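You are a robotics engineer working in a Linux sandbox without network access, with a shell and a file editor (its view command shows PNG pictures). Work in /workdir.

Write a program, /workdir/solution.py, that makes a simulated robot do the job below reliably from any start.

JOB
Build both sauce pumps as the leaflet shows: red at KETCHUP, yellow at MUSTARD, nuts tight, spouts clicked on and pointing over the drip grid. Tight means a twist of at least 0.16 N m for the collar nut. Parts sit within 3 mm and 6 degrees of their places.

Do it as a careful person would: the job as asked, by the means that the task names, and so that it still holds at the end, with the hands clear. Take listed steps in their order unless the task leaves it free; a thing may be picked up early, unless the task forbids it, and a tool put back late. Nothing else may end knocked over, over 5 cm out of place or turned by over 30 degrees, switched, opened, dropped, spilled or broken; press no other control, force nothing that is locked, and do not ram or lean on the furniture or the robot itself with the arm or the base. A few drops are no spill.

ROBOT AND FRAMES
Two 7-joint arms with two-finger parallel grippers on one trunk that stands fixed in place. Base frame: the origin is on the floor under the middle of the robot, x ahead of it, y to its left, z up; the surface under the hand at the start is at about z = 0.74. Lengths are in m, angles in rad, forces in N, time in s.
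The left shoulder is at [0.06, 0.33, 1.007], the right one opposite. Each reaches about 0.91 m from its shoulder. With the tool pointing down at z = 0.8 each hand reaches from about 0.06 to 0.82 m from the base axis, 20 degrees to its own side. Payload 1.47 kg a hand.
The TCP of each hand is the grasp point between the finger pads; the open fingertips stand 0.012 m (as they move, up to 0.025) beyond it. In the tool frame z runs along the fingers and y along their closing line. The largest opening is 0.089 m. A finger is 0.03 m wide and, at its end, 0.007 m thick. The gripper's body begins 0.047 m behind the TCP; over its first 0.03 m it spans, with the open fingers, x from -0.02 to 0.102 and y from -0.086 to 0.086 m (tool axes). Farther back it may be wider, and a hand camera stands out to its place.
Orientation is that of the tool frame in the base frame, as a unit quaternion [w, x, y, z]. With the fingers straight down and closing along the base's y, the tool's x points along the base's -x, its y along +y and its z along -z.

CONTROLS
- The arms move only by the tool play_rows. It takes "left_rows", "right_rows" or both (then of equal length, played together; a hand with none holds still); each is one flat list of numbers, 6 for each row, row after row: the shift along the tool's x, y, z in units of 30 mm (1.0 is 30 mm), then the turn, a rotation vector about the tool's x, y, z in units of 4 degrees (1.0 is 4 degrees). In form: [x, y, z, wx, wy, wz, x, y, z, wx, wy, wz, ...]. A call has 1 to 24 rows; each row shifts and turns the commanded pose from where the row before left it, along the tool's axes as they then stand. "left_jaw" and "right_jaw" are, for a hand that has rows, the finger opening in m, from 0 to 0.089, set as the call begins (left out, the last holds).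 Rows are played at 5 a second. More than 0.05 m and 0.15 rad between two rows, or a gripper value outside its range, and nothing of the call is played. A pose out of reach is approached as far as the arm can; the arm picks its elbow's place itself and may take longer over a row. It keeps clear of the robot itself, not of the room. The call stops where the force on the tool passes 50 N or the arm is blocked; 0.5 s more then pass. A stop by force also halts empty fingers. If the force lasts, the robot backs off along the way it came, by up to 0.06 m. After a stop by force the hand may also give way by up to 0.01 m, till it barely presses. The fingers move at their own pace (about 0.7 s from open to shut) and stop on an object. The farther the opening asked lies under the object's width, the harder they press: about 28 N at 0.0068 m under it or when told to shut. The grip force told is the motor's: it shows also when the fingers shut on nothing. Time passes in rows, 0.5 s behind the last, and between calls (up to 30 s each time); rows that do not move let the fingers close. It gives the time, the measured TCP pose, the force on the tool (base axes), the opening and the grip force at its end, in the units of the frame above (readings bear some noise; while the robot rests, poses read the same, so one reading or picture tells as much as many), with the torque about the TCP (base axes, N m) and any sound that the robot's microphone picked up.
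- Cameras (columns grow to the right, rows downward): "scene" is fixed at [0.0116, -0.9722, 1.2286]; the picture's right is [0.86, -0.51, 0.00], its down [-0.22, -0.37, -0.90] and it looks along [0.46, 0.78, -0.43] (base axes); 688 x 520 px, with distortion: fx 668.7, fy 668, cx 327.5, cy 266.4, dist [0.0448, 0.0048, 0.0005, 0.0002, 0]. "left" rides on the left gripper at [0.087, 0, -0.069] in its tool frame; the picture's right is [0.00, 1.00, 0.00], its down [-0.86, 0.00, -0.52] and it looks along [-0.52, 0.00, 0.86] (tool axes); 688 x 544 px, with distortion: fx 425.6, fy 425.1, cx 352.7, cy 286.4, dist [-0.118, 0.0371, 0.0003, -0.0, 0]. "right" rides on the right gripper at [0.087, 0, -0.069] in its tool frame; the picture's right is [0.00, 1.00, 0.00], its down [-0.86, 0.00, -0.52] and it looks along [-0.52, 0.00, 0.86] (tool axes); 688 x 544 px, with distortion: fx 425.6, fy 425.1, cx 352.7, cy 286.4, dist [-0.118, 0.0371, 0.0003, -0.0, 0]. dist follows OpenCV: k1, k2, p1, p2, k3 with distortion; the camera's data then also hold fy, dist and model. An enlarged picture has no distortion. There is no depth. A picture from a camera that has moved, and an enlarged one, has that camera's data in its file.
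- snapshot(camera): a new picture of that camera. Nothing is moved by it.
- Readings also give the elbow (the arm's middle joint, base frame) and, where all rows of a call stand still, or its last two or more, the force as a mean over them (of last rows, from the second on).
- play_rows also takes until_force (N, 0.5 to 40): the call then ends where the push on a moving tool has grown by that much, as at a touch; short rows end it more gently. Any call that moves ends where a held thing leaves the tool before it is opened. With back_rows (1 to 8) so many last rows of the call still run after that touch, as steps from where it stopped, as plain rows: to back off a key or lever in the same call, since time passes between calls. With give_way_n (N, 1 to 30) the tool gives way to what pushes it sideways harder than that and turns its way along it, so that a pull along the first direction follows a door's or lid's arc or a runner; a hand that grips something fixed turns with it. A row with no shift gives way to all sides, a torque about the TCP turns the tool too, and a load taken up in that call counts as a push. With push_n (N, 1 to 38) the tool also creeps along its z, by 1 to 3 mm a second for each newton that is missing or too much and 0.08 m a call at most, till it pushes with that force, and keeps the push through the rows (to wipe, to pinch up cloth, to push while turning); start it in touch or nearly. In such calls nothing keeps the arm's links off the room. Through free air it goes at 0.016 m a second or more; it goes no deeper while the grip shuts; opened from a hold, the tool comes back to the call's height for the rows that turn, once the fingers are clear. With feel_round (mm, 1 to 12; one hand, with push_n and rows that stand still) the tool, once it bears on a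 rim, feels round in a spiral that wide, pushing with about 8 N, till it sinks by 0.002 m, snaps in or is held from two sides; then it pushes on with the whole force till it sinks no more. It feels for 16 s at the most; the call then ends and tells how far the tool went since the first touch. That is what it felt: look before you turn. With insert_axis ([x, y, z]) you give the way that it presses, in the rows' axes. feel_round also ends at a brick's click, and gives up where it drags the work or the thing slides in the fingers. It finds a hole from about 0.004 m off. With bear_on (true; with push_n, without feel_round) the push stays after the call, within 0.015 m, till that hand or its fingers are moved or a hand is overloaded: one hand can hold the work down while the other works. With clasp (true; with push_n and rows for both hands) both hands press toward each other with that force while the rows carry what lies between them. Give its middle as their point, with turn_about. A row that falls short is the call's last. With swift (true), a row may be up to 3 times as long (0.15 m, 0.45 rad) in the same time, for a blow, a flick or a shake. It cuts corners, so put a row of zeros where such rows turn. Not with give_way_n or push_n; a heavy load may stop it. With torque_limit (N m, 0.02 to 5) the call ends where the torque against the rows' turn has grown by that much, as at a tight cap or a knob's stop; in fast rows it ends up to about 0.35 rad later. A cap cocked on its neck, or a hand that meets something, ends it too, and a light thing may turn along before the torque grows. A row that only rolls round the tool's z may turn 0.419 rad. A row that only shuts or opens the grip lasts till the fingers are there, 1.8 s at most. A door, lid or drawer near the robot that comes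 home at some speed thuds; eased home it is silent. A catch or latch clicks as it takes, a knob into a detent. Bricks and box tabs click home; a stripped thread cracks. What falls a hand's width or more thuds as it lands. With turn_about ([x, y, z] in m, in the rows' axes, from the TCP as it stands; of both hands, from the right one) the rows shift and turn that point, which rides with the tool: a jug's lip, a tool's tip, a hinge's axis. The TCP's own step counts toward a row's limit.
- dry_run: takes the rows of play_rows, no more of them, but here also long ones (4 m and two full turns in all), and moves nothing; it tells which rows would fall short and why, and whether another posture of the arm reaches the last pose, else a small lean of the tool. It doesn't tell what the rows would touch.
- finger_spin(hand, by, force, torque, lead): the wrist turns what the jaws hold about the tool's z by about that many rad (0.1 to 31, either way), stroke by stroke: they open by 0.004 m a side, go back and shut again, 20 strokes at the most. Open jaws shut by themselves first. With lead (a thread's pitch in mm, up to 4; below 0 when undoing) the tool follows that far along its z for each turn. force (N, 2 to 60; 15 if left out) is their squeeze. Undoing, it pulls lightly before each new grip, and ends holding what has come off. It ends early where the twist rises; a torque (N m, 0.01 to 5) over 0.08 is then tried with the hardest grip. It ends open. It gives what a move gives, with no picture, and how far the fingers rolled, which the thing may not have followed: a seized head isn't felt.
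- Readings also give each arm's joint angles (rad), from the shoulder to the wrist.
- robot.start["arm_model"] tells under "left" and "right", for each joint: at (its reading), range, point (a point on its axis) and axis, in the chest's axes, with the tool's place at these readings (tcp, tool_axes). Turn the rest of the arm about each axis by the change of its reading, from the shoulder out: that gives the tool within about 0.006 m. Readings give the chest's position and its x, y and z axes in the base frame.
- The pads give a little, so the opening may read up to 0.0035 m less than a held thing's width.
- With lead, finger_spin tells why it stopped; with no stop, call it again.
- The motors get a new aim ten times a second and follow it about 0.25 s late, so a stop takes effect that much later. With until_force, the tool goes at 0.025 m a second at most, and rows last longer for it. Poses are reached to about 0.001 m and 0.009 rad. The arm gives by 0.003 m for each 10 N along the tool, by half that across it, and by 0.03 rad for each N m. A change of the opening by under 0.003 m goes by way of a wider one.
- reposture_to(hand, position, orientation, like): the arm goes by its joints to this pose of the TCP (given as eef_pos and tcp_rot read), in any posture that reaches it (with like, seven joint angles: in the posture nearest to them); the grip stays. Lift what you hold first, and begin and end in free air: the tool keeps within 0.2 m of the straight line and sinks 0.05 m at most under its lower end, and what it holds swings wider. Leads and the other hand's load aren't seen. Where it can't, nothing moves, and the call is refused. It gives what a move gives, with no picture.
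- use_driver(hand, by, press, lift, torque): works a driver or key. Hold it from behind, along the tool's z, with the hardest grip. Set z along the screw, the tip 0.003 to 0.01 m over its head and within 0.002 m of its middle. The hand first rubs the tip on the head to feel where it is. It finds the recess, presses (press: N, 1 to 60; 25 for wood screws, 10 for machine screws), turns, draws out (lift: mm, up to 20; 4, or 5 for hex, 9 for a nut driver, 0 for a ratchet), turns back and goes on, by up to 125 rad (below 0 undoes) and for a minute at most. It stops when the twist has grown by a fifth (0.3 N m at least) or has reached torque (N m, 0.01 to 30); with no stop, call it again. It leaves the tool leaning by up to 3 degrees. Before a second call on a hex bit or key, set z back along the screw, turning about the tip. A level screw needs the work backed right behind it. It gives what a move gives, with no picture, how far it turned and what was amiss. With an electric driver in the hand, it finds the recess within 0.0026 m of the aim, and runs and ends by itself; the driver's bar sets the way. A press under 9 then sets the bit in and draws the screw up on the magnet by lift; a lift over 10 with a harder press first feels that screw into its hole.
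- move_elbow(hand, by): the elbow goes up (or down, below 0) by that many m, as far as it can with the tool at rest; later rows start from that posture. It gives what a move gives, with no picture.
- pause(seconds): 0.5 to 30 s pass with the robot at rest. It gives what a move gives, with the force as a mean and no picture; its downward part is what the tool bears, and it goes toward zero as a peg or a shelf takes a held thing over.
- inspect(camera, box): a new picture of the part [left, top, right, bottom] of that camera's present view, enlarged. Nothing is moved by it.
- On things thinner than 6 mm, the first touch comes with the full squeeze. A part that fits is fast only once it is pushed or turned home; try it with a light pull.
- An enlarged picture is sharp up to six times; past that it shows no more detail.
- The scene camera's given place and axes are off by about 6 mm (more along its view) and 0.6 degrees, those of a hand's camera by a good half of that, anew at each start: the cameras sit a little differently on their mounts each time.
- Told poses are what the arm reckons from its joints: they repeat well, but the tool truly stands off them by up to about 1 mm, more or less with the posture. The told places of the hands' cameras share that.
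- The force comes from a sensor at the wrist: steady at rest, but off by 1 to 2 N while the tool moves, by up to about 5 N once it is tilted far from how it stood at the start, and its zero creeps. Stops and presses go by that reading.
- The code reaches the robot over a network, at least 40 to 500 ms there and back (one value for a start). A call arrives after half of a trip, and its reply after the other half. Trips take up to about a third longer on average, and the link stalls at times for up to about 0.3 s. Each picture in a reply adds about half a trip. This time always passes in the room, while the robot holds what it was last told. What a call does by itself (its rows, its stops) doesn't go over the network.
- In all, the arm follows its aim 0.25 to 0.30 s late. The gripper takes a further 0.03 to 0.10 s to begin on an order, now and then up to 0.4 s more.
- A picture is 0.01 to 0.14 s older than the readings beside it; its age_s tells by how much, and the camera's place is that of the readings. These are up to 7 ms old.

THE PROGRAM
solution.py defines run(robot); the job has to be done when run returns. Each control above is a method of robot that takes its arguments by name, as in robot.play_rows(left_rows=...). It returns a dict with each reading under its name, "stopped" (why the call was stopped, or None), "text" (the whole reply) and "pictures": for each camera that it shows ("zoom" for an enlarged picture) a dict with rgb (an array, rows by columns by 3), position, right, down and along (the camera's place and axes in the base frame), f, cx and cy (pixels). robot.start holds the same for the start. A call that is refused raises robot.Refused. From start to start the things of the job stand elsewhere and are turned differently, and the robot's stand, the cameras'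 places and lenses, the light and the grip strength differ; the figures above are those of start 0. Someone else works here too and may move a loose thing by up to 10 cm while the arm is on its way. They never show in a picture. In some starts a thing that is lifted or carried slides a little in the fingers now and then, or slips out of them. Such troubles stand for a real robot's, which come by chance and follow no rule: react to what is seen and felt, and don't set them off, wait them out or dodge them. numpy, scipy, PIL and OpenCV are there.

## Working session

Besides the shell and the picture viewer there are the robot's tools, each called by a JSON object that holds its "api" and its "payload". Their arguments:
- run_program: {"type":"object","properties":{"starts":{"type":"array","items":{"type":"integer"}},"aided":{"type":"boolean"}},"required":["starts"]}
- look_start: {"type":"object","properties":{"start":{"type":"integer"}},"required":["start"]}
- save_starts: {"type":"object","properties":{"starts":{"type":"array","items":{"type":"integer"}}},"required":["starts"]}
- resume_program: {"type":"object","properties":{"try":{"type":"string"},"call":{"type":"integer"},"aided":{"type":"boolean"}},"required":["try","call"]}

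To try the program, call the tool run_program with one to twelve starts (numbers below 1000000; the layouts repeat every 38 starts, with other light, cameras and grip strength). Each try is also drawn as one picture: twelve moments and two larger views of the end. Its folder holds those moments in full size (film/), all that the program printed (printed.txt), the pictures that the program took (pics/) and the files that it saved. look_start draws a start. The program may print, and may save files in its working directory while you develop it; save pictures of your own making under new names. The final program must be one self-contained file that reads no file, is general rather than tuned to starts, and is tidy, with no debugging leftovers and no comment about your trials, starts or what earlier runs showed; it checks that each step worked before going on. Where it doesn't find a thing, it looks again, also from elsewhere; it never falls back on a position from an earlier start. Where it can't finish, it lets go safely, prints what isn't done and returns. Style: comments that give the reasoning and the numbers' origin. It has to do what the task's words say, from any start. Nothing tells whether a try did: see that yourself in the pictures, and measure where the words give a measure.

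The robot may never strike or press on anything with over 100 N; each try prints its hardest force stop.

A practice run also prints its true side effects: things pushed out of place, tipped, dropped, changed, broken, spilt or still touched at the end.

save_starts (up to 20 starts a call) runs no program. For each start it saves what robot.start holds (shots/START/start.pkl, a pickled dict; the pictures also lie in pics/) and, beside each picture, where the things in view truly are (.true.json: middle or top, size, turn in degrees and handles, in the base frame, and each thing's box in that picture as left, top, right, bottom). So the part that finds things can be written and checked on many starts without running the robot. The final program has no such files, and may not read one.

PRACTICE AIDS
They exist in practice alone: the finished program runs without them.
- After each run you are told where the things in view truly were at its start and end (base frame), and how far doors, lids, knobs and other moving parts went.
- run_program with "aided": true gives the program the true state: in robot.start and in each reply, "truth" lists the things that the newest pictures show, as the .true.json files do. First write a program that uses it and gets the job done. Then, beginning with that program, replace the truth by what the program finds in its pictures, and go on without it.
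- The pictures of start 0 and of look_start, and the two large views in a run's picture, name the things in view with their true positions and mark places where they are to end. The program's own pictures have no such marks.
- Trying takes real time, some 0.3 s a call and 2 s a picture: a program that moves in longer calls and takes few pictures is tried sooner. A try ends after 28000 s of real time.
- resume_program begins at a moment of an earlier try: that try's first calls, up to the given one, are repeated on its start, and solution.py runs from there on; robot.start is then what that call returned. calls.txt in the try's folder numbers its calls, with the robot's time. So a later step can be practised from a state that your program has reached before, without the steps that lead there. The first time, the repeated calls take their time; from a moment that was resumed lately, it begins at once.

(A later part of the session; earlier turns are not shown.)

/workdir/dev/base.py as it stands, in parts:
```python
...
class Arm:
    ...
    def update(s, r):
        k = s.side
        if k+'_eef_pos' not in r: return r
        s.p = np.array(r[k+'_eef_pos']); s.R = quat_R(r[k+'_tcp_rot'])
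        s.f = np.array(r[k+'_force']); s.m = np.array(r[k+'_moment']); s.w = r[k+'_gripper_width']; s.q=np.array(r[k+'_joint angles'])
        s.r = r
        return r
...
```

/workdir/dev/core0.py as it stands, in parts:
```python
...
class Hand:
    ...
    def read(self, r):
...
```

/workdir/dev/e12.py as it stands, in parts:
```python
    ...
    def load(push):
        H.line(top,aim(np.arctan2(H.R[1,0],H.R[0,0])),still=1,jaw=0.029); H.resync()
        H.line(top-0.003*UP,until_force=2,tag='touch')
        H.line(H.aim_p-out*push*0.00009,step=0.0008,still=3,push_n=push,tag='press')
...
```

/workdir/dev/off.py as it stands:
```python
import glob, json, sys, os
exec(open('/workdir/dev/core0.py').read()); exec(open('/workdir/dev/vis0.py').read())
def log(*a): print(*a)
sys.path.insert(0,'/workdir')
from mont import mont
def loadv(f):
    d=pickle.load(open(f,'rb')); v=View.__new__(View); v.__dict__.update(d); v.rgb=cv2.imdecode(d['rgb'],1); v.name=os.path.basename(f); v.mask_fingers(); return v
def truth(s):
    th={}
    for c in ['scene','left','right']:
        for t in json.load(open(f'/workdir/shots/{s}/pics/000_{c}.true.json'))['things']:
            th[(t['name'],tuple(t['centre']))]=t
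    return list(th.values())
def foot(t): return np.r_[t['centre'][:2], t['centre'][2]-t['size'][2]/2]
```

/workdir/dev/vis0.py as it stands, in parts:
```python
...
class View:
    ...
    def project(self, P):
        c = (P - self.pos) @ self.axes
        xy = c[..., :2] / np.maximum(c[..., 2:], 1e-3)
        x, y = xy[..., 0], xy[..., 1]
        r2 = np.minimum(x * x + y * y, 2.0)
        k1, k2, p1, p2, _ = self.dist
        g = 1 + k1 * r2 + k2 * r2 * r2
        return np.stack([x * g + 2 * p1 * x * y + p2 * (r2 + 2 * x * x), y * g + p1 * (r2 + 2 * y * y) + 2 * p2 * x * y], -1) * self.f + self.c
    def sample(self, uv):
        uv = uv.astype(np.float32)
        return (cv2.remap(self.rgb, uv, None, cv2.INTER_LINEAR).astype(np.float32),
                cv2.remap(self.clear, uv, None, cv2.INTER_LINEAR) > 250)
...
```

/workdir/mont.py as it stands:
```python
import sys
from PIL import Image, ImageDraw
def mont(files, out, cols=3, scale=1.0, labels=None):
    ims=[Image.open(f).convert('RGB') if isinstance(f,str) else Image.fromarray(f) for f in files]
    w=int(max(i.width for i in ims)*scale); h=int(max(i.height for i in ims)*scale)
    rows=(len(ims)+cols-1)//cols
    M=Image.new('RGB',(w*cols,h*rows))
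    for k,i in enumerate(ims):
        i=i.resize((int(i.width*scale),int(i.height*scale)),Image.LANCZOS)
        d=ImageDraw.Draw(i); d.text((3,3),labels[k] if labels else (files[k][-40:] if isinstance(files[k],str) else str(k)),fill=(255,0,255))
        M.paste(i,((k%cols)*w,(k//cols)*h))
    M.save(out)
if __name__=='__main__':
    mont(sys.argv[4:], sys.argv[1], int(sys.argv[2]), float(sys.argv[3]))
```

{"api": "run_program", "payload": {"starts": [0,1,2,3,4,5,6,7,9,10,17,18], "aided": true}}

```text
start 0: the program ran to its end; ended at 121 s after 68 calls; force stops 0; side effects: none; picture: runs/021_start0/film.png
truly, at the start (base frame, m): sauce pump stand middle [0.436, -0.043, 0.773], turned 178.0 degrees; drip grid middle [0.298, -0.385, 0.753], turned -90.0 degrees; red sauce jar middle [0.525, 0.265, 0.794], turned -90.0 degrees; pump lid middle [0.528, 0.135, 0.755], turned 11.0 degrees; pump cylinder middle [0.448, 0.423, 0.796], turned 96.0 degrees; valve ball middle [0.289, 0.177, 0.752], turned -41.0 degrees; return spring middle [0.527, 0.363, 0.767], turned -23.0 degrees; red-tipped plunger middle [0.43, 0.232, 0.794], turned -90.0 degrees; portion ring middle [0.293, 0.347, 0.747], turned -145.0 degrees; yellow sauce jar middle [0.525, -0.445, 0.794], turned -90.0 degrees; pump lid middle [0.525, -0.325, 0.755], turned -90.0 degrees; pump cylinder middle [0.426, -0.582, 0.796], turned -167.0 degrees; valve ball middle [0.557, -0.567, 0.748], turned 130.0 degrees; return spring middle [0.215, -0.36, 0.767], turned -135.0 degrees; yellow-tipped plunger middle [0.43, -0.412, 0.794], turned -90.0 degrees; portion ring middle [0.365, -0.415, 0.751], turned -90.0 degrees
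truly, at the end (base frame, m): sauce pump stand middle [0.436, -0.043, 0.773], turned 178.0 degrees; drip grid middle [0.298, -0.385, 0.753], turned -90.0 degrees; red sauce jar middle [0.525, 0.265, 0.794], turned -90.0 degrees; pump lid middle [0.528, 0.135, 0.755], turned 11.0 degrees; pump cylinder middle [0.448, 0.423, 0.796], turned 96.0 degrees; valve ball middle [0.289, 0.177, 0.752], turned -41.0 degrees; return spring middle [0.527, 0.363, 0.767], turned -23.0 degrees; red-tipped plunger middle [0.43, 0.232, 0.794], turned -90.0 degrees; yellow sauce jar middle [0.525, -0.445, 0.794], turned -90.0 degrees; pump lid middle [0.525, -0.325, 0.755], turned -90.0 degrees; pump cylinder middle [0.426, -0.582, 0.796], turned -167.0 degrees; valve ball middle [0.557, -0.567, 0.748], turned 130.0 degrees; return spring middle [0.215, -0.36, 0.767], turned -135.0 degrees; yellow-tipped plunger middle [0.43, -0.412, 0.794], turned -90.0 degrees; portion ring middle [0.365, -0.415, 0.751], turned -90.0 degrees; collar nut middle [0.32, 0.247, 0.753], turned 167.0 degrees

start 1: the program ran to its end; ended at 119 s after 68 calls; force stops 0; side effects: none; picture: runs/021_start1/film.png
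truly, at the start (base frame, m): sauce pump stand middle [0.608, -0.152, 0.773], turned 173.0 degrees; drip grid middle [0.486, -0.518, 0.753], turned -85.0 degrees; red sauce jar middle [0.725, 0.165, 0.794], turned -90.0 degrees; pump lid middle [0.725, 0.045, 0.755], turned -90.0 degrees; pump cylinder middle [0.52, 0.321, 0.796], turned -3.0 degrees; valve ball middle [0.778, -0.117, 0.748], turned -76.0 degrees; return spring middle [0.802, 0.198, 0.767], turned 136.0 degrees; red-tipped plunger middle [0.63, 0.132, 0.794], turned -90.0 degrees; portion ring middle [0.67, 0.247, 0.747], turned 124.0 degrees; yellow sauce jar middle [0.717, -0.559, 0.794], turned -85.0 degrees; pump lid middle [0.707, -0.44, 0.755], turned -85.0 degrees; pump cylinder middle [0.84, -0.539, 0.796], turned -58.0 degrees; valve ball middle [0.777, -0.299, 0.748], turned -139.0 degrees; return spring middle [0.522, -0.315, 0.767], turned 135.0 degrees; yellow-tipped plunger middle [0.619, -0.534, 0.794], turned -85.0 degrees; portion ring middle [0.741, -0.344, 0.747], turned 159.0 degrees
truly, at the end (base frame, m): sauce pump stand middle [0.608, -0.152, 0.773], turned 173.0 degrees; drip grid middle [0.486, -0.518, 0.753], turned -85.0 degrees; red sauce jar middle [0.725, 0.165, 0.794], turned -90.0 degrees; pump lid middle [0.725, 0.045, 0.755], turned -90.0 degrees; pump cylinder middle [0.52, 0.321, 0.796], turned -3.0 degrees; valve ball middle [0.778, -0.117, 0.748], turned -76.0 degrees; return spring middle [0.802, 0.198, 0.767], turned 136.0 degrees; red-tipped plunger middle [0.63, 0.132, 0.794], turned -90.0 degrees; portion ring middle [0.67, 0.247, 0.747], turned 124.0 degrees; yellow sauce jar middle [0.717, -0.559, 0.794], turned -85.0 degrees; pump lid middle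 [0.707, -0.44, 0.755], turned -85.0 degrees; pump cylinder middle [0.84, -0.539, 0.796], turned -58.0 degrees; valve ball middle [0.777, -0.299, 0.748], turned -139.0 degrees; return spring middle [0.522, -0.315, 0.767], turned 135.0 degrees; yellow-tipped plunger middle [0.619, -0.534, 0.794], turned -85.0 degrees; portion ring middle [0.741, -0.344, 0.747], turned 159.0 degrees

start 2: the program ran to its end; ended at 98 s after 68 calls; force stops 0; side effects: none; picture: runs/021_start2/film.png
truly, at the start (base frame, m): sauce pump stand middle [0.537, -0.011, 0.773], turned -9.0 degrees; drip grid middle [0.398, -0.335, 0.753], turned -90.0 degrees; red sauce jar middle [0.625, 0.315, 0.794], turned -90.0 degrees; pump lid middle [0.625, 0.195, 0.755], turned -90.0 degrees; pump cylinder middle [0.682, 0.439, 0.796], turned -47.0 degrees; valve ball middle [0.374, 0.292, 0.752], turned 35.0 degrees; return spring middle [0.357, -0.048, 0.767], turned 96.0 degrees; red-tipped plunger middle [0.53, 0.282, 0.794], turned -90.0 degrees; portion ring middle [0.352, 0.039, 0.747], turned 85.0 degrees; yellow sauce jar middle [0.625, -0.395, 0.794], turned -90.0 degrees; pump lid middle [0.625, -0.275, 0.755], turned -90.0 degrees; pump cylinder middle [0.486, -0.533, 0.796], turned -101.0 degrees; valve ball middle [0.588, -0.192, 0.748], turned 92.0 degrees; return spring middle [0.336, -0.301, 0.767], turned 0.0 degrees; yellow-tipped plunger middle [0.53, -0.362, 0.794], turned -90.0 degrees; portion ring middle [0.335, -0.109, 0.747], turned -3.0 degrees
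truly, at the end (base frame, m): sauce pump stand middle [0.537, -0.011, 0.773], turned -9.0 degrees; drip grid middle [0.398, -0.335, 0.753], turned -90.0 degrees; red sauce jar middle [0.625, 0.315, 0.794], turned -90.0 degrees; pump lid middle [0.625, 0.195, 0.755], turned -90.0 degrees; pump cylinder middle [0.682, 0.439, 0.796], turned -47.0 degrees; valve ball middle [0.374, 0.292, 0.752], turned 35.0 degrees; return spring middle [0.357, -0.048, 0.767], turned 96.0 degrees; red-tipped plunger middle [0.53, 0.282, 0.794], turned -90.0 degrees; portion ring middle [0.352, 0.039, 0.747], turned 85.0 degrees; yellow sauce jar middle [0.625, -0.395, 0.794], turned -90.0 degrees; pump lid middle [0.625, -0.275, 0.755], turned -90.0 degrees; pump cylinder middle [0.486, -0.533, 0.796], turned -101.0 degrees; valve ball middle [0.588, -0.192, 0.748], turned 92.0 degrees; return spring middle [0.336, -0.301, 0.767], turned 0.0 degrees; yellow-tipped plunger middle [0.53, -0.362, 0.794], turned -90.0 degrees; portion ring middle [0.335, -0.109, 0.747], turned -3.0 degrees

start 3: the program ran to its end; ended at 110 s after 68 calls; force stops 0; side effects: none; picture: runs/021_start3/film.png
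truly, at the start (base frame, m): sauce pump stand middle [0.62, -0.09, 0.773], turned -90.0 degrees; drip grid middle [0.498, -0.385, 0.753], turned -90.0 degrees; red sauce jar middle [0.716, 0.428, 0.79], turned 87.0 degrees; pump lid middle [0.725, 0.145, 0.755], turned -90.0 degrees; pump cylinder middle [0.717, 0.277, 0.8], turned -20.0 degrees; valve ball middle [0.408, -0.148, 0.748], turned -16.0 degrees; return spring middle [0.479, -0.101, 0.767], turned -10.0 degrees; red-tipped plunger middle [0.63, 0.232, 0.794], turned -90.0 degrees; portion ring middle [0.441, 0.015, 0.747], turned 132.0 degrees; yellow sauce jar middle [0.725, -0.445, 0.794], turned -90.0 degrees; pump lid middle [0.73, -0.317, 0.755], turned 92.0 degrees; pump cylinder middle [0.483, -0.577, 0.796], turned -40.0 degrees; valve ball middle [0.753, 0.008, 0.748], turned 125.0 degrees; return spring middle [0.766, -0.092, 0.767], turned -21.0 degrees; yellow-tipped plunger middle [0.63, -0.412, 0.794], turned -90.0 degrees; portion ring middle [0.765, -0.049, 0.747], turned 89.0 degrees
truly, at the end (base frame, m): sauce pump stand middle [0.62, -0.09, 0.773], turned -90.0 degrees; drip grid middle [0.498, -0.385, 0.753], turned -90.0 degrees; red sauce jar middle [0.716, 0.428, 0.79], turned 87.0 degrees; pump lid middle [0.725, 0.145, 0.755], turned -90.0 degrees; pump cylinder middle [0.717, 0.277, 0.8], turned -20.0 degrees; valve ball middle [0.408, -0.148, 0.748], turned -16.0 degrees; return spring middle [0.479, -0.101, 0.767], turned -10.0 degrees; red-tipped plunger middle [0.63, 0.232, 0.794], turned -90.0 degrees; portion ring middle [0.441, 0.015, 0.747], turned 132.0 degrees; yellow sauce jar middle [0.725, -0.445, 0.794], turned -90.0 degrees; pump lid middle [0.73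, -0.317, 0.755], turned 92.0 degrees; pump cylinder middle [0.483, -0.577, 0.796], turned -40.0 degrees; valve ball middle [0.753, 0.008, 0.748], turned 125.0 degrees; return spring middle [0.766, -0.092, 0.767], turned -21.0 degrees; yellow-tipped plunger middle [0.63, -0.412, 0.794], turned -90.0 degrees; portion ring middle [0.765, -0.049, 0.747], turned 89.0 degrees

start 4: the program ran to its end; ended at 116 s after 68 calls; force stops 0; side effects: none; picture: runs/021_start4/film.png
truly, at the start (base frame, m): sauce pump stand middle [0.65, -0.159, 0.773], turned -90.0 degrees; drip grid middle [0.498, -0.435, 0.753], turned -90.0 degrees; red sauce jar middle [0.725, 0.215, 0.794], turned -90.0 degrees; pump lid middle [0.725, 0.095, 0.755], turned -90.0 degrees; pump cylinder middle [0.611, 0.358, 0.796], turned -81.0 degrees; valve ball middle [0.791, -0.026, 0.748], turned 66.0 degrees; return spring middle [0.499, -0.066, 0.767], turned -38.0 degrees; red-tipped plunger middle [0.63, 0.182, 0.794], turned -90.0 degrees; portion ring middle [0.826, 0.022, 0.747], turned -133.0 degrees; yellow sauce jar middle [0.725, -0.495, 0.794], turned -90.0 degrees; pump lid middle [0.725, -0.375, 0.755], turned -90.0 degrees; pump cylinder middle [0.448, -0.232, 0.796], turned -119.0 degrees; valve ball middle [0.575, -0.465, 0.752], turned 130.0 degrees; return spring middle [0.822, -0.5, 0.767], turned -95.0 degrees; yellow-tipped plunger middle [0.63, -0.462, 0.794], turned -90.0 degrees; portion ring middle [0.718, -0.641, 0.747], turned 127.0 degrees
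truly, at the end (base frame, m): sauce pump stand middle [0.65, -0.159, 0.773], turned -90.0 degrees; drip grid middle [0.498, -0.435, 0.753], turned -90.0 degrees; red sauce jar middle [0.725, 0.215, 0.794], turned -90.0 degrees; pump lid middle [0.725, 0.095, 0.755], turned -90.0 degrees; pump cylinder middle [0.611, 0.358, 0.796], turned -81.0 degrees; valve ball middle [0.791, -0.026, 0.748], turned 66.0 degrees; return spring middle [0.499, -0.066, 0.767], turned -38.0 degrees; red-tipped plunger middle [0.63, 0.182, 0.794], turned -90.0 degrees; portion ring middle [0.826, 0.022, 0.747], turned -133.0 degrees; yellow sauce jar middle [0.725, -0.495, 0.794], turned -90.0 degrees; pump lid middle [0.725, -0.375, 0.755], turned -90.0 degrees; pump cylinder middle [0.448, -0.232, 0.796], turned -119.0 degrees; valve ball middle [0.575, -0.465, 0.752], turned 130.0 degrees; return spring middle [0.822, -0.5, 0.767], turned -95.0 degrees; yellow-tipped plunger middle [0.63, -0.462, 0.794], turned -90.0 degrees; portion ring middle [0.718, -0.641, 0.747], turned 127.0 degrees

start 5: the program ran to its end; ended at 99 s after 68 calls; force stops 0; side effects: none; picture: runs/021_start5/film.png
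truly, at the start (base frame, m): sauce pump stand middle [0.524, -0.137, 0.773], turned 13.0 degrees; drip grid middle [0.411, -0.437, 0.753], turned -88.0 degrees; red sauce jar middle [0.521, 0.337, 0.79], turned 2.0 degrees; pump lid middle [0.602, 0.2, 0.755], turned -81.0 degrees; pump cylinder middle [0.441, 0.213, 0.8], turned 84.0 degrees; valve ball middle [0.636, 0.011, 0.748], turned 64.0 degrees; return spring middle [0.354, 0.238, 0.771], turned -63.0 degrees; red-tipped plunger middle [0.499, 0.176, 0.794], turned -88.0 degrees; portion ring middle [0.348, -0.141, 0.747], turned -36.0 degrees; yellow sauce jar middle [0.64, -0.489, 0.794], turned -88.0 degrees; pump lid middle [0.641, -0.356, 0.755], turned 48.0 degrees; pump cylinder middle [0.505, -0.506, 0.8], turned 3.0 degrees; valve ball middle [0.524, -0.336, 0.752], turned 106.0 degrees; return spring middle [0.339, -0.261, 0.767], turned 9.0 degrees; yellow-tipped plunger middle [0.544, -0.459, 0.794], turned -88.0 degrees; portion ring middle [0.47, -0.643, 0.747], turned 153.0 degrees
truly, at the end (base frame, m): sauce pump stand middle [0.524, -0.137, 0.773], turned 13.0 degrees; drip grid middle [0.411, -0.437, 0.753], turned -88.0 degrees; red sauce jar middle [0.521, 0.337, 0.79], turned 2.0 degrees; pump lid middle [0.602, 0.2, 0.755], turned -81.0 degrees; pump cylinder middle [0.441, 0.213, 0.8], turned 84.0 degrees; valve ball middle [0.636, 0.011, 0.748], turned 64.0 degrees; return spring middle [0.354, 0.238, 0.771], turned -63.0 degrees; red-tipped plunger middle [0.499, 0.176, 0.794], turned -88.0 degrees; portion ring middle [0.348, -0.141, 0.747], turned -36.0 degrees; yellow sauce jar middle [0.64, -0.489, 0.794], turned -88.0 degrees; pump lid middle [0.641, -0.356, 0.755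], turned 48.0 degrees; pump cylinder middle [0.505, -0.506, 0.8], turned 3.0 degrees; valve ball middle [0.524, -0.336, 0.752], turned 106.0 degrees; return spring middle [0.339, -0.261, 0.767], turned 9.0 degrees; yellow-tipped plunger middle [0.544, -0.459, 0.794], turned -88.0 degrees; portion ring middle [0.47, -0.643, 0.747], turned 153.0 degrees

start 6: the program ran to its end; ended at 123 s after 68 calls; force stops 0; side effects: none; picture: runs/021_start6/film.png
truly, at the start (base frame, m): sauce pump stand middle [0.585, -0.177, 0.773], turned -90.0 degrees; drip grid middle [0.473, -0.466, 0.753], turned -91.0 degrees; red sauce jar middle [0.675, 0.165, 0.794], turned -90.0 degrees; pump lid middle [0.675, 0.045, 0.755], turned -90.0 degrees; pump cylinder middle [0.674, 0.314, 0.796], turned 18.0 degrees; valve ball middle [0.758, 0.137, 0.748], turned 53.0 degrees; return spring middle [0.767, -0.149, 0.767], turned 109.0 degrees; red-tipped plunger middle [0.58, 0.132, 0.794], turned -90.0 degrees; portion ring middle [0.409, -0.084, 0.747], turned -7.0 degrees; yellow sauce jar middle [0.712, -0.515, 0.794], turned 94.0 degrees; pump lid middle [0.716, -0.398, 0.755], turned -173.0 degrees; pump cylinder middle [0.603, -0.554, 0.8], turned -91.0 degrees; valve ball middle [0.388, -0.52, 0.748], turned -3.0 degrees; return spring middle [0.711, -0.141, 0.767], turned 62.0 degrees; yellow-tipped plunger middle [0.605, -0.496, 0.794], turned -91.0 degrees; portion ring middle [0.388, -0.383, 0.747], turned -169.0 degrees
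truly, at the end (base frame, m): sauce pump stand middle [0.585, -0.177, 0.773], turned -90.0 degrees; drip grid middle [0.473, -0.466, 0.753], turned -91.0 degrees; red sauce jar middle [0.675, 0.165, 0.794], turned -90.0 degrees; pump lid middle [0.675, 0.045, 0.755], turned -90.0 degrees; pump cylinder middle [0.674, 0.314, 0.796], turned 18.0 degrees; valve ball middle [0.758, 0.137, 0.748], turned 53.0 degrees; return spring middle [0.767, -0.149, 0.767], turned 109.0 degrees; red-tipped plunger middle [0.58, 0.132, 0.794], turned -90.0 degrees; portion ring middle [0.409, -0.084, 0.747], turned -7.0 degrees; yellow sauce jar middle [0.712, -0.515, 0.794], turned 94.0 degrees; pump lid middle [0.716, -0.398, 0.755], turned -173.0 degrees; pump cylinder middle [0.603, -0.554, 0.8], turned -91.0 degrees; valve ball middle [0.388, -0.52, 0.748], turned -3.0 degrees; return spring middle [0.711, -0.141, 0.767], turned 62.0 degrees; yellow-tipped plunger middle [0.605, -0.496, 0.794], turned -91.0 degrees; portion ring middle [0.388, -0.383, 0.747], turned -169.0 degrees

start 7: the program ran to its end; ended at 105 s after 68 calls; force stops 0; side effects: none; picture: runs/021_start7/film.png
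truly, at the start (base frame, m): sauce pump stand middle [0.561, -0.004, 0.773], turned -99.0 degrees; drip grid middle [0.443, -0.296, 0.753], turned -90.0 degrees; red sauce jar middle [0.651, 0.351, 0.794], turned -88.0 degrees; pump lid middle [0.655, 0.231, 0.755], turned -88.0 degrees; pump cylinder middle [0.462, 0.232, 0.8], turned 54.0 degrees; valve ball middle [0.537, 0.466, 0.748], turned 120.0 degrees; return spring middle [0.594, 0.545, 0.767], turned 50.0 degrees; red-tipped plunger middle [0.557, 0.315, 0.794], turned -88.0 degrees; portion ring middle [0.4, 0.185, 0.751], turned -17.0 degrees; yellow sauce jar middle [0.67, -0.358, 0.794], turned -90.0 degrees; pump lid middle [0.67, -0.238, 0.755], turned -90.0 degrees; pump cylinder middle [0.779, -0.257, 0.796], turned -176.0 degrees; valve ball middle [0.561, -0.18, 0.752], turned 133.0 degrees; return spring middle [0.704, -0.085, 0.767], turned -23.0 degrees; yellow-tipped plunger middle [0.575, -0.324, 0.794], turned -90.0 degrees; portion ring middle [0.615, -0.524, 0.747], turned -64.0 degrees
truly, at the end (base frame, m): sauce pump stand middle [0.561, -0.004, 0.773], turned -99.0 degrees; drip grid middle [0.443, -0.296, 0.753], turned -90.0 degrees; red sauce jar middle [0.651, 0.351, 0.794], turned -88.0 degrees; pump lid middle [0.655, 0.231, 0.755], turned -88.0 degrees; pump cylinder middle [0.462, 0.232, 0.8], turned 54.0 degrees; red-tipped plunger middle [0.557, 0.315, 0.794], turned -88.0 degrees; portion ring middle [0.4, 0.185, 0.751], turned -17.0 degrees; yellow sauce jar middle [0.67, -0.358, 0.794], turned -90.0 degrees; pump lid middle [0.67, -0.238, 0.755], turned -90.0 degrees; pump cylinder middle [0.779, -0.257, 0.796], turned -176.0 degrees; valve ball middle [0.561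, -0.18, 0.752], turned 133.0 degrees; return spring middle [0.704, -0.085, 0.767], turned -23.0 degrees; yellow-tipped plunger middle [0.575, -0.324, 0.794], turned -90.0 degrees; portion ring middle [0.615, -0.524, 0.747], turned -64.0 degrees; red spout middle [0.539, 0.216, 0.759], turned 170.0 degrees; collar nut middle [0.509, -0.382, 0.753], turned -90.0 degrees

start 9: the program ran to its end; ended at 96 s after 68 calls; force stops 0; side effects: none; picture: runs/021_start9/film.png
truly, at the start (base frame, m): sauce pump stand middle [0.457, -0.138, 0.773], turned -152.0 degrees; drip grid middle [0.398, -0.435, 0.753], turned -90.0 degrees; red sauce jar middle [0.61, 0.21, 0.794], turned -91.0 degrees; pump lid middle [0.608, 0.09, 0.755], turned -91.0 degrees; pump cylinder middle [0.515, 0.236, 0.8], turned -91.0 degrees; valve ball middle [0.666, -0.043, 0.748], turned -94.0 degrees; return spring middle [0.359, 0.258, 0.771], turned 36.0 degrees; red-tipped plunger middle [0.514, 0.178, 0.794], turned -91.0 degrees; portion ring middle [0.548, 0.37, 0.747], turned 14.0 degrees; yellow sauce jar middle [0.625, -0.495, 0.794], turned -90.0 degrees; pump lid middle [0.625, -0.375, 0.755], turned -90.0 degrees; pump cylinder middle [0.737, -0.39, 0.796], turned 98.0 degrees; valve ball middle [0.442, -0.587, 0.748], turned -138.0 degrees; return spring middle [0.728, -0.151, 0.767], turned -10.0 degrees; yellow-tipped plunger middle [0.53, -0.462, 0.794], turned -90.0 degrees; portion ring middle [0.72, -0.282, 0.747], turned -97.0 degrees
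truly, at the end (base frame, m): sauce pump stand middle [0.457, -0.138, 0.773], turned -152.0 degrees; drip grid middle [0.398, -0.435, 0.753], turned -90.0 degrees; red sauce jar middle [0.61, 0.21, 0.794], turned -91.0 degrees; pump lid middle [0.608, 0.09, 0.755], turned -91.0 degrees; pump cylinder middle [0.515, 0.236, 0.8], turned -91.0 degrees; valve ball middle [0.666, -0.043, 0.748], turned -94.0 degrees; return spring middle [0.359, 0.258, 0.771], turned 36.0 degrees; red-tipped plunger middle [0.514, 0.178, 0.794], turned -91.0 degrees; yellow sauce jar middle [0.625, -0.495, 0.794], turned -90.0 degrees; pump lid middle [0.625, -0.375, 0.755], turned -90.0 degrees; pump cylinder middle [0.737, -0.39, 0.796], turned 98.0 degrees; valve ball middle [0.442, -0.587, 0.748], turned -138.0 degrees; return spring middle [0.728, -0.151, 0.767], turned -10.0 degrees; yellow-tipped plunger middle [0.53, -0.462, 0.794], turned -90.0 degrees; portion ring middle [0.72, -0.282, 0.747], turned -97.0 degrees; collar nut middle [0.478, 0.337, 0.749], turned -168.0 degrees

start 10: the program ran to its end; ended at 93 s after 68 calls; force stops 0; side effects: none; picture: runs/021_start10/film.png
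truly, at the start (base frame, m): sauce pump stand middle [0.582, -0.133, 0.773], turned -99.0 degrees; drip grid middle [0.504, -0.425, 0.753], turned -89.0 degrees; red sauce jar middle [0.725, 0.215, 0.794], turned -90.0 degrees; pump lid middle [0.725, 0.095, 0.755], turned -90.0 degrees; pump cylinder middle [0.49, 0.302, 0.796], turned -20.0 degrees; valve ball middle [0.433, -0.211, 0.748], turned 7.0 degrees; return spring middle [0.486, 0.204, 0.771], turned -45.0 degrees; red-tipped plunger middle [0.63, 0.182, 0.794], turned -90.0 degrees; portion ring middle [0.86, 0.173, 0.747], turned 4.0 degrees; yellow sauce jar middle [0.732, -0.48, 0.794], turned -89.0 degrees; pump lid middle [0.73, -0.36, 0.755], turned -89.0 degrees; pump cylinder middle [0.671, -0.658, 0.796], turned -174.0 degrees; valve ball middle [0.44, -0.087, 0.748], turned 127.0 degrees; return spring middle [0.766, -0.233, 0.767], turned 36.0 degrees; yellow-tipped plunger middle [0.637, -0.449, 0.794], turned -89.0 degrees; portion ring middle [0.53, -0.637, 0.747], turned -13.0 degrees
truly, at the end (base frame, m): sauce pump stand middle [0.582, -0.133, 0.773], turned -99.0 degrees; drip grid middle [0.504, -0.425, 0.753], turned -89.0 degrees; red sauce jar middle [0.725, 0.215, 0.794], turned -90.0 degrees; pump lid middle [0.725, 0.095, 0.755], turned -90.0 degrees; pump cylinder middle [0.49, 0.302, 0.796], turned -20.0 degrees; valve ball middle [0.433, -0.211, 0.748], turned 7.0 degrees; red-tipped plunger middle [0.63, 0.182, 0.794], turned -90.0 degrees; portion ring middle [0.86, 0.173, 0.747], turned 4.0 degrees; yellow sauce jar middle [0.732, -0.48, 0.794], turned -89.0 degrees; pump lid middle [0.73, -0.36, 0.755], turned -89.0 degrees; pump cylinder middle [0.671, -0.658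, 0.796], turned -174.0 degrees; valve ball middle [0.44, -0.087, 0.748], turned 127.0 degrees; return spring middle [0.766, -0.233, 0.767], turned 36.0 degrees; yellow-tipped plunger middle [0.637, -0.449, 0.794], turned -89.0 degrees; portion ring middle [0.53, -0.637, 0.747], turned -13.0 degrees; collar nut middle [0.594, 0.335, 0.749], turned 96.0 degrees

start 17: the program ran to its end; ended at 97 s after 68 calls; force stops 0; side effects: none; picture: runs/021_start17/film.png
truly, at the start (base frame, m): sauce pump stand middle [0.68, -0.133, 0.773], turned 0.0 degrees; drip grid middle [0.485, -0.417, 0.753], turned -91.0 degrees; red sauce jar middle [0.717, 0.172, 0.794], turned -94.0 degrees; pump lid middle [0.71, 0.052, 0.755], turned -94.0 degrees; pump cylinder middle [0.611, 0.306, 0.796], turned -1.0 degrees; valve ball middle [0.476, 0.172, 0.752], turned -76.0 degrees; return spring middle [0.507, 0.087, 0.771], turned 177.0 degrees; red-tipped plunger middle [0.62, 0.144, 0.794], turned -94.0 degrees; portion ring middle [0.904, 0.21, 0.747], turned 52.0 degrees; yellow sauce jar middle [0.634, -0.665, 0.79], turned 13.0 degrees; pump lid middle [0.721, -0.352, 0.755], turned 44.0 degrees; pump cylinder middle [0.748, -0.486, 0.8], turned 176.0 degrees; valve ball middle [0.484, -0.221, 0.748], turned 30.0 degrees; return spring middle [0.462, -0.096, 0.767], turned 17.0 degrees; yellow-tipped plunger middle [0.616, -0.447, 0.794], turned -91.0 degrees; portion ring middle [0.462, -0.169, 0.747], turned 13.0 degrees
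truly, at the end (base frame, m): sauce pump stand middle [0.68, -0.133, 0.773], turned 0.0 degrees; drip grid middle [0.485, -0.417, 0.753], turned -91.0 degrees; red sauce jar middle [0.717, 0.172, 0.794], turned -94.0 degrees; pump lid middle [0.71, 0.052, 0.755], turned -94.0 degrees; pump cylinder middle [0.611, 0.306, 0.796], turned -1.0 degrees; valve ball middle [0.476, 0.172, 0.752], turned -76.0 degrees; return spring middle [0.507, 0.087, 0.771], turned 177.0 degrees; red-tipped plunger middle [0.62, 0.144, 0.794], turned -94.0 degrees; portion ring middle [0.904, 0.21, 0.747], turned 52.0 degrees; yellow sauce jar middle [0.634, -0.665, 0.79], turned 13.0 degrees; pump lid middle [0.721, -0.352, 0.755], turned 44.0 degrees; pump cylinder middle [0.748, -0.486, 0.8], turned 176.0 degrees; valve ball middle [0.484, -0.221, 0.748], turned 30.0 degrees; return spring middle [0.462, -0.096, 0.767], turned 17.0 degrees; yellow-tipped plunger middle [0.616, -0.447, 0.794], turned -91.0 degrees; portion ring middle [0.462, -0.169, 0.747], turned 13.0 degrees

start 18: the program ran to its end; ended at 100 s after 68 calls; force stops 0; side effects: none; picture: runs/021_start18/film.png
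truly, at the start (base frame, m): sauce pump stand middle [0.679, -0.151, 0.773], turned -168.0 degrees; drip grid middle [0.482, -0.419, 0.753], turned -91.0 degrees; red sauce jar middle [0.703, 0.214, 0.794], turned -88.0 degrees; pump lid middle [0.707, 0.094, 0.755], turned -88.0 degrees; pump cylinder middle [0.471, 0.054, 0.8], turned -24.0 degrees; valve ball middle [0.805, 0.099, 0.748], turned 168.0 degrees; return spring middle [0.477, 0.327, 0.767], turned 94.0 degrees; red-tipped plunger middle [0.61, 0.178, 0.794], turned -88.0 degrees; portion ring middle [0.467, -0.186, 0.747], turned 110.0 degrees; yellow sauce jar middle [0.708, -0.484, 0.794], turned -91.0 degrees; pump lid middle [0.711, -0.364, 0.755], turned -91.0 degrees; pump cylinder middle [0.921, -0.535, 0.796], turned 172.0 degrees; valve ball middle [0.593, -0.404, 0.752], turned 137.0 degrees; return spring middle [0.766, -0.587, 0.767], turned 71.0 degrees; yellow-tipped plunger middle [0.614, -0.449, 0.794], turned -91.0 degrees; portion ring middle [0.654, -0.577, 0.747], turned 150.0 degrees
truly, at the end (base frame, m): sauce pump stand middle [0.679, -0.151, 0.773], turned -168.0 degrees; drip grid middle [0.482, -0.419, 0.753], turned -91.0 degrees; red sauce jar middle [0.703, 0.214, 0.794], turned -88.0 degrees; pump lid middle [0.707, 0.094, 0.755], turned -88.0 degrees; pump cylinder middle [0.471, 0.054, 0.8], turned -24.0 degrees; valve ball middle [0.805, 0.099, 0.748], turned 168.0 degrees; return spring middle [0.477, 0.327, 0.767], turned 94.0 degrees; red-tipped plunger middle [0.61, 0.178, 0.794], turned -88.0 degrees; portion ring middle [0.467, -0.186, 0.747], turned 110.0 degrees; yellow sauce jar middle [0.708, -0.484, 0.794], turned -91.0 degrees; pump lid middle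 [0.711, -0.364, 0.755], turned -91.0 degrees; pump cylinder middle [0.921, -0.535, 0.796], turned 172.0 degrees; valve ball middle [0.593, -0.404, 0.752], turned 137.0 degrees; return spring middle [0.766, -0.587, 0.767], turned 71.0 degrees; yellow-tipped plunger middle [0.614, -0.449, 0.794], turned -91.0 degrees; portion ring middle [0.654, -0.577, 0.747], turned 150.0 degrees
```

```bash
cd /workdir && cat >> dev/off.py <<'E'
STARTS=[0,1,2,3,4,5,6,7,9,10,17,18]
def runviews(s,pat='',run='021'): return [loadv(f) for f in sorted(glob.glob(f'/workdir/runs/{run}_start{s}/v*.pkl')) if pat in os.path.basename(f)]
def runtruth(s,run='021'): return pickle.load(open(f'/workdir/runs/{run}_start{s}/truth.pkl','rb'))
E
cat > dev/t2.py <<'E'
exec(open('/workdir/dev/off.py').read())
from collections import Counter
C=Counter(); ims=[]
for s in STARTS:
    T=runtruth(s); C.update(t['name'] for t in T)
    if s in(0,1): print([(t['name'],t['centre'],t['size'],t['yaw'],t['tilt']) for t in T if not any(k in t['name'] for k in('jar','lid','cyl','ball','spring','plunger','portion','grid','stand'))])
    vs=runviews(s,'survey')
    res=0.003
    X,Y=np.meshgrid(np.arange(1.2,0.1,-res),np.arange(0.8,-0.95,-res),indexing='ij'); G=np.stack([X,Y,X*0+0.742],-1)
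    best=np.full(X.shape,9.0); out=np.zeros(X.shape+(3,),np.uint8)
    for v in vs:
        img,ok=v.sample(v.project(G)); d=np.linalg.norm(G[...,:2]-v.pos[:2],axis=2); d[~ok|(d>0.5)]=10
        m=d<best; out[m]=img[m]; best[m]=d[m]
    ims.append(out)
print(C)
mont(ims,'v/m1.png',3,1.0,[str(s) for s in STARTS])
E
python3 dev/t2.py
```

```text
[('collar nut', [0.32, 0.247, 0.753], [0.044, 0.044, 0.019], 167.0, 0)]
[('collar nut', [0.603, 0.289, 0.749], [0.044, 0.044, 0.019], 22.0, 0)]
Counter({'pump lid': 24, 'pump cylinder': 24, 'valve ball': 24, 'return spring': 24, 'portion ring': 24, 'sauce pump stand': 12, 'drip grid': 12, 'red sauce jar': 12, 'red-tipped plunger': 12, 'yellow sauce jar': 12, 'yellow-tipped plunger': 12, 'collar nut': 5})
```

View /workdir/v/m1.png

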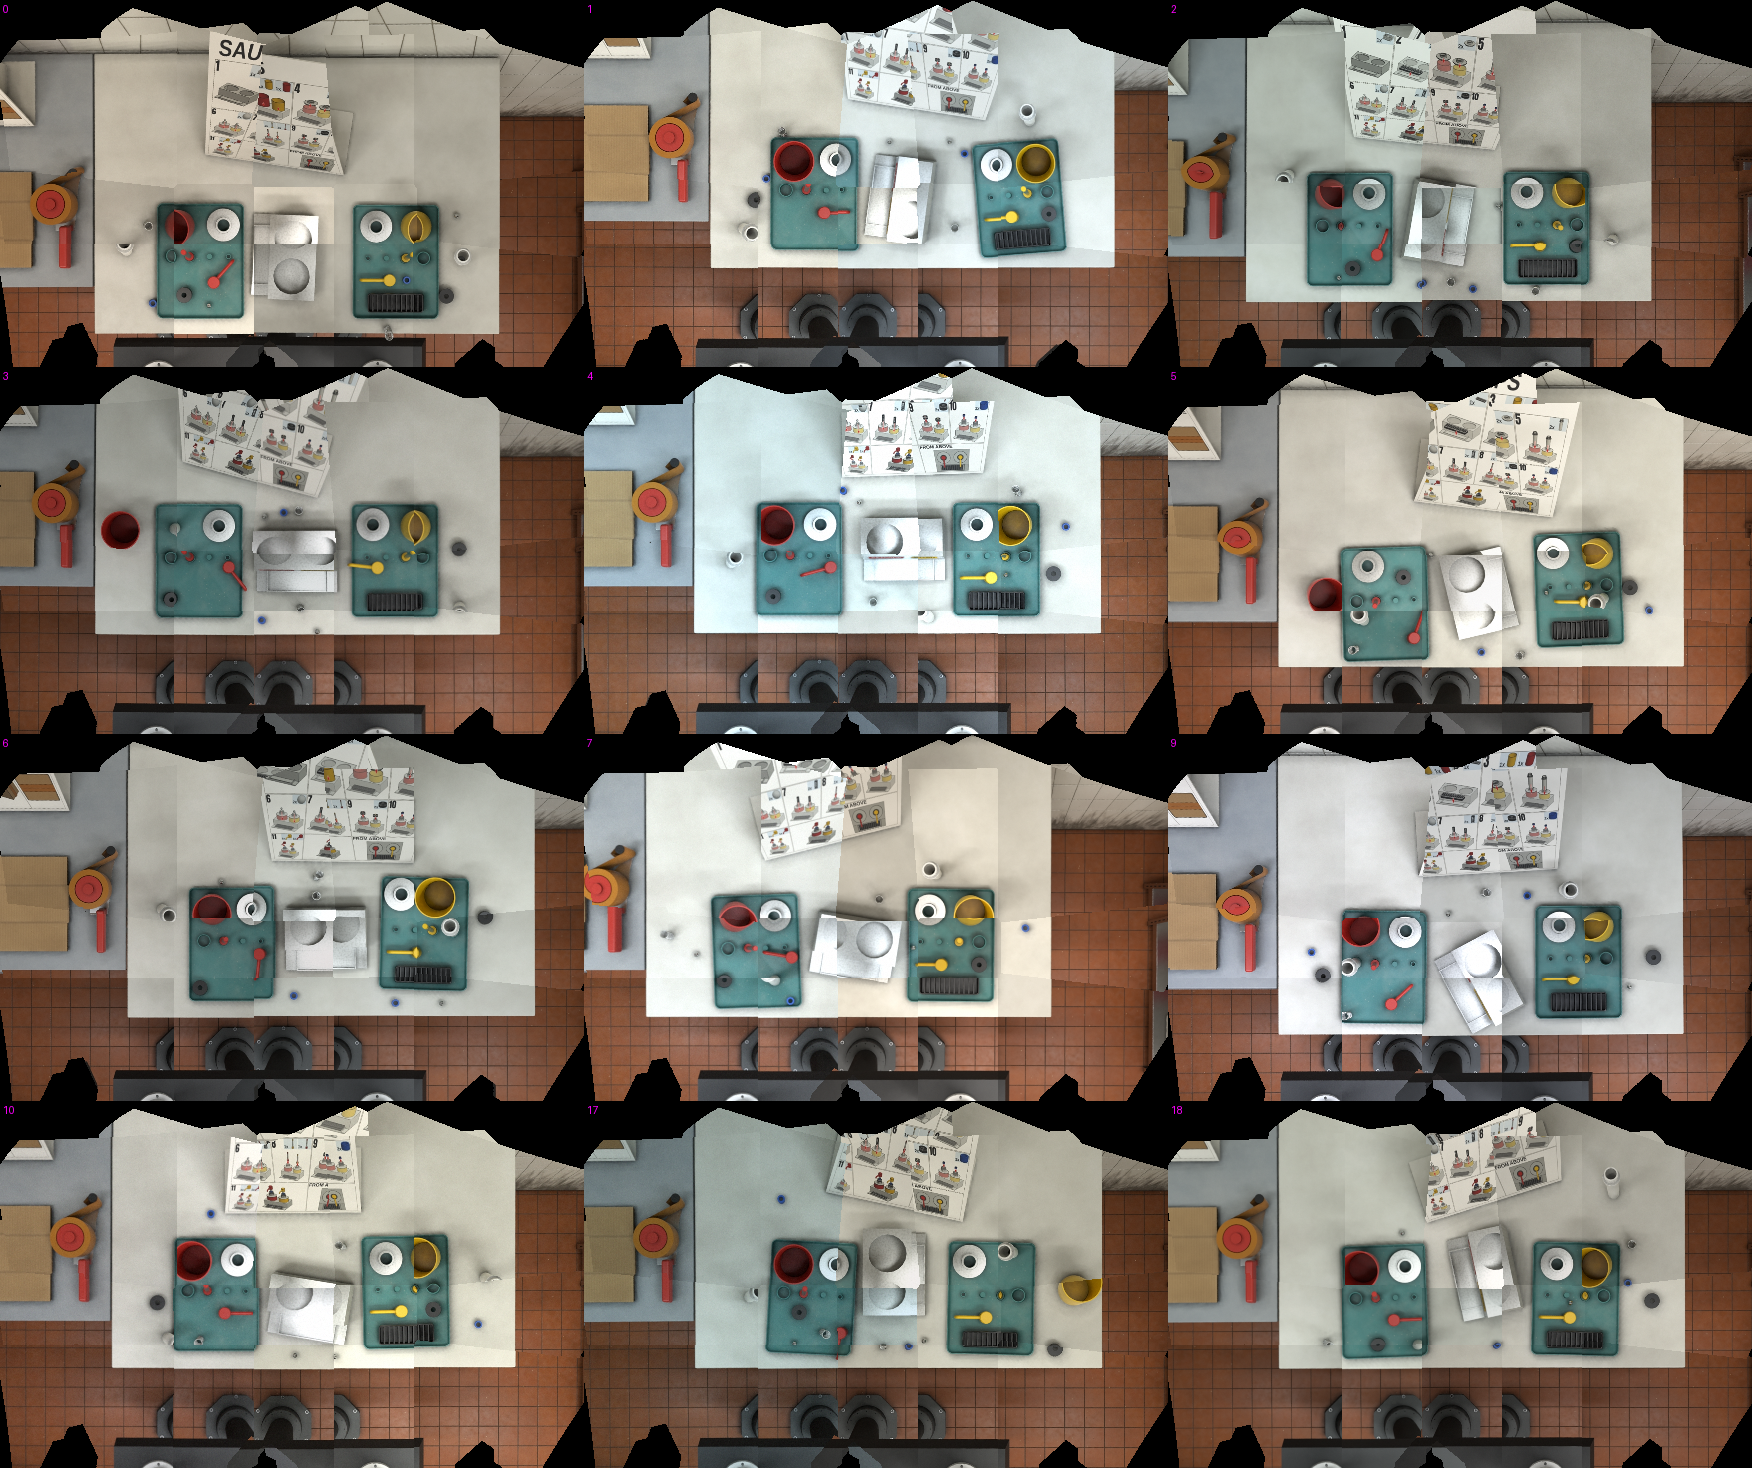

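```bash
cd /workdir && ls runs/009_start0/v*.pkl runs/010_start0/v*.pkl runs/011_start0/v*.pkl runs/019_start0/v*.pkl | sed 's/.*runs.//; s/_start0.v/:/; s/.pkl//' | tr '\n' ' '; python3 - <<'E'
exec(open('/workdir/dev/off.py').read())
import re
fs=[f for r in ('009','010','011','019') for f in sorted(glob.glob(f'/workdir/runs/{r}_start0/v*.pkl')) if re.search('jar|lid|cyl|ball|spring|plunger|nut|ring|spout|grid|well',f)]
seen={}
for f in fs: seen.setdefault(f.split('_')[-1],f)
mont([loadv(f).rgb for f in seen.values()],'v/m1.png',4,0.7,[f[14:] for f in seen.values()])
E
```

```text
009:001_right_grid 009:002_right_gripped 009:003_right_lifted 009:004_right_above 009:005_right_done 009:006_right_well 009:007_right_jar 009:008_right_gripped 009:009_right_lifted 009:010_right_above 009:011_right_jar 009:012_right_lid 009:013_right_gripped 009:014_right_lifted 009:015_right_above 009:016_right_lid 009:017_right_cylinder 009:018_right_gripped 009:019_right_lifted 009:020_right_above 009:021_right_cylinder 009:022_right_ball 009:023_right_gripped 009:024_right_lifted 009:025_right_above 009:026_right_done 009:027_right_spring 009:028_right_gripped 009:029_right_lifted 009:030_right_above 009:031_right_done 009:032_right_plunger 009:033_right_gripped 009:034_right_lifted 009:035_right_above 009:036_right_done 010:001_right_lifted 010:002_right_above 010:003_right_done 010:004_right_well 010:005_right_jar 010:006_right_lifted 010:007_right_above 010:008_right_jar 010:009_right_lid 010:010_right_lifted 010:011_right_above 010:012_right_lid 010:013_right_cylinder 010:014_right_lifted 010:015_right_above 010:016_right_cylinder 010:017_right_lifted 010:018_right_above 010:019_right_done 010:020_right_spring 010:021_right_lifted 010:022_right_above 010:023_right_done 010:024_right_plunger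 010:025_right_lifted 010:026_right_above 010:027_right_done 011:001_right_cylinder 011:002_right_lifted 011:003_right_above 011:004_right_done 011:005_right_spring 011:006_right_lifted 011:007_right_above 011:008_right_done 011:009_right_plunger 011:010_right_lifted 011:011_right_above 011:012_right_done 019:001_right_plunger 019:002_right_ring 019:003_right_lifted 019:004_right_above 019:005_scene_a 019:006_right_plunger 019:007_right_spout 019:008_right_lifted 019:009_right_above 019:010_scene_a 019:011_scene_a 019:012_scene_a 019:013_scene_a 019:014_scene_a 
```

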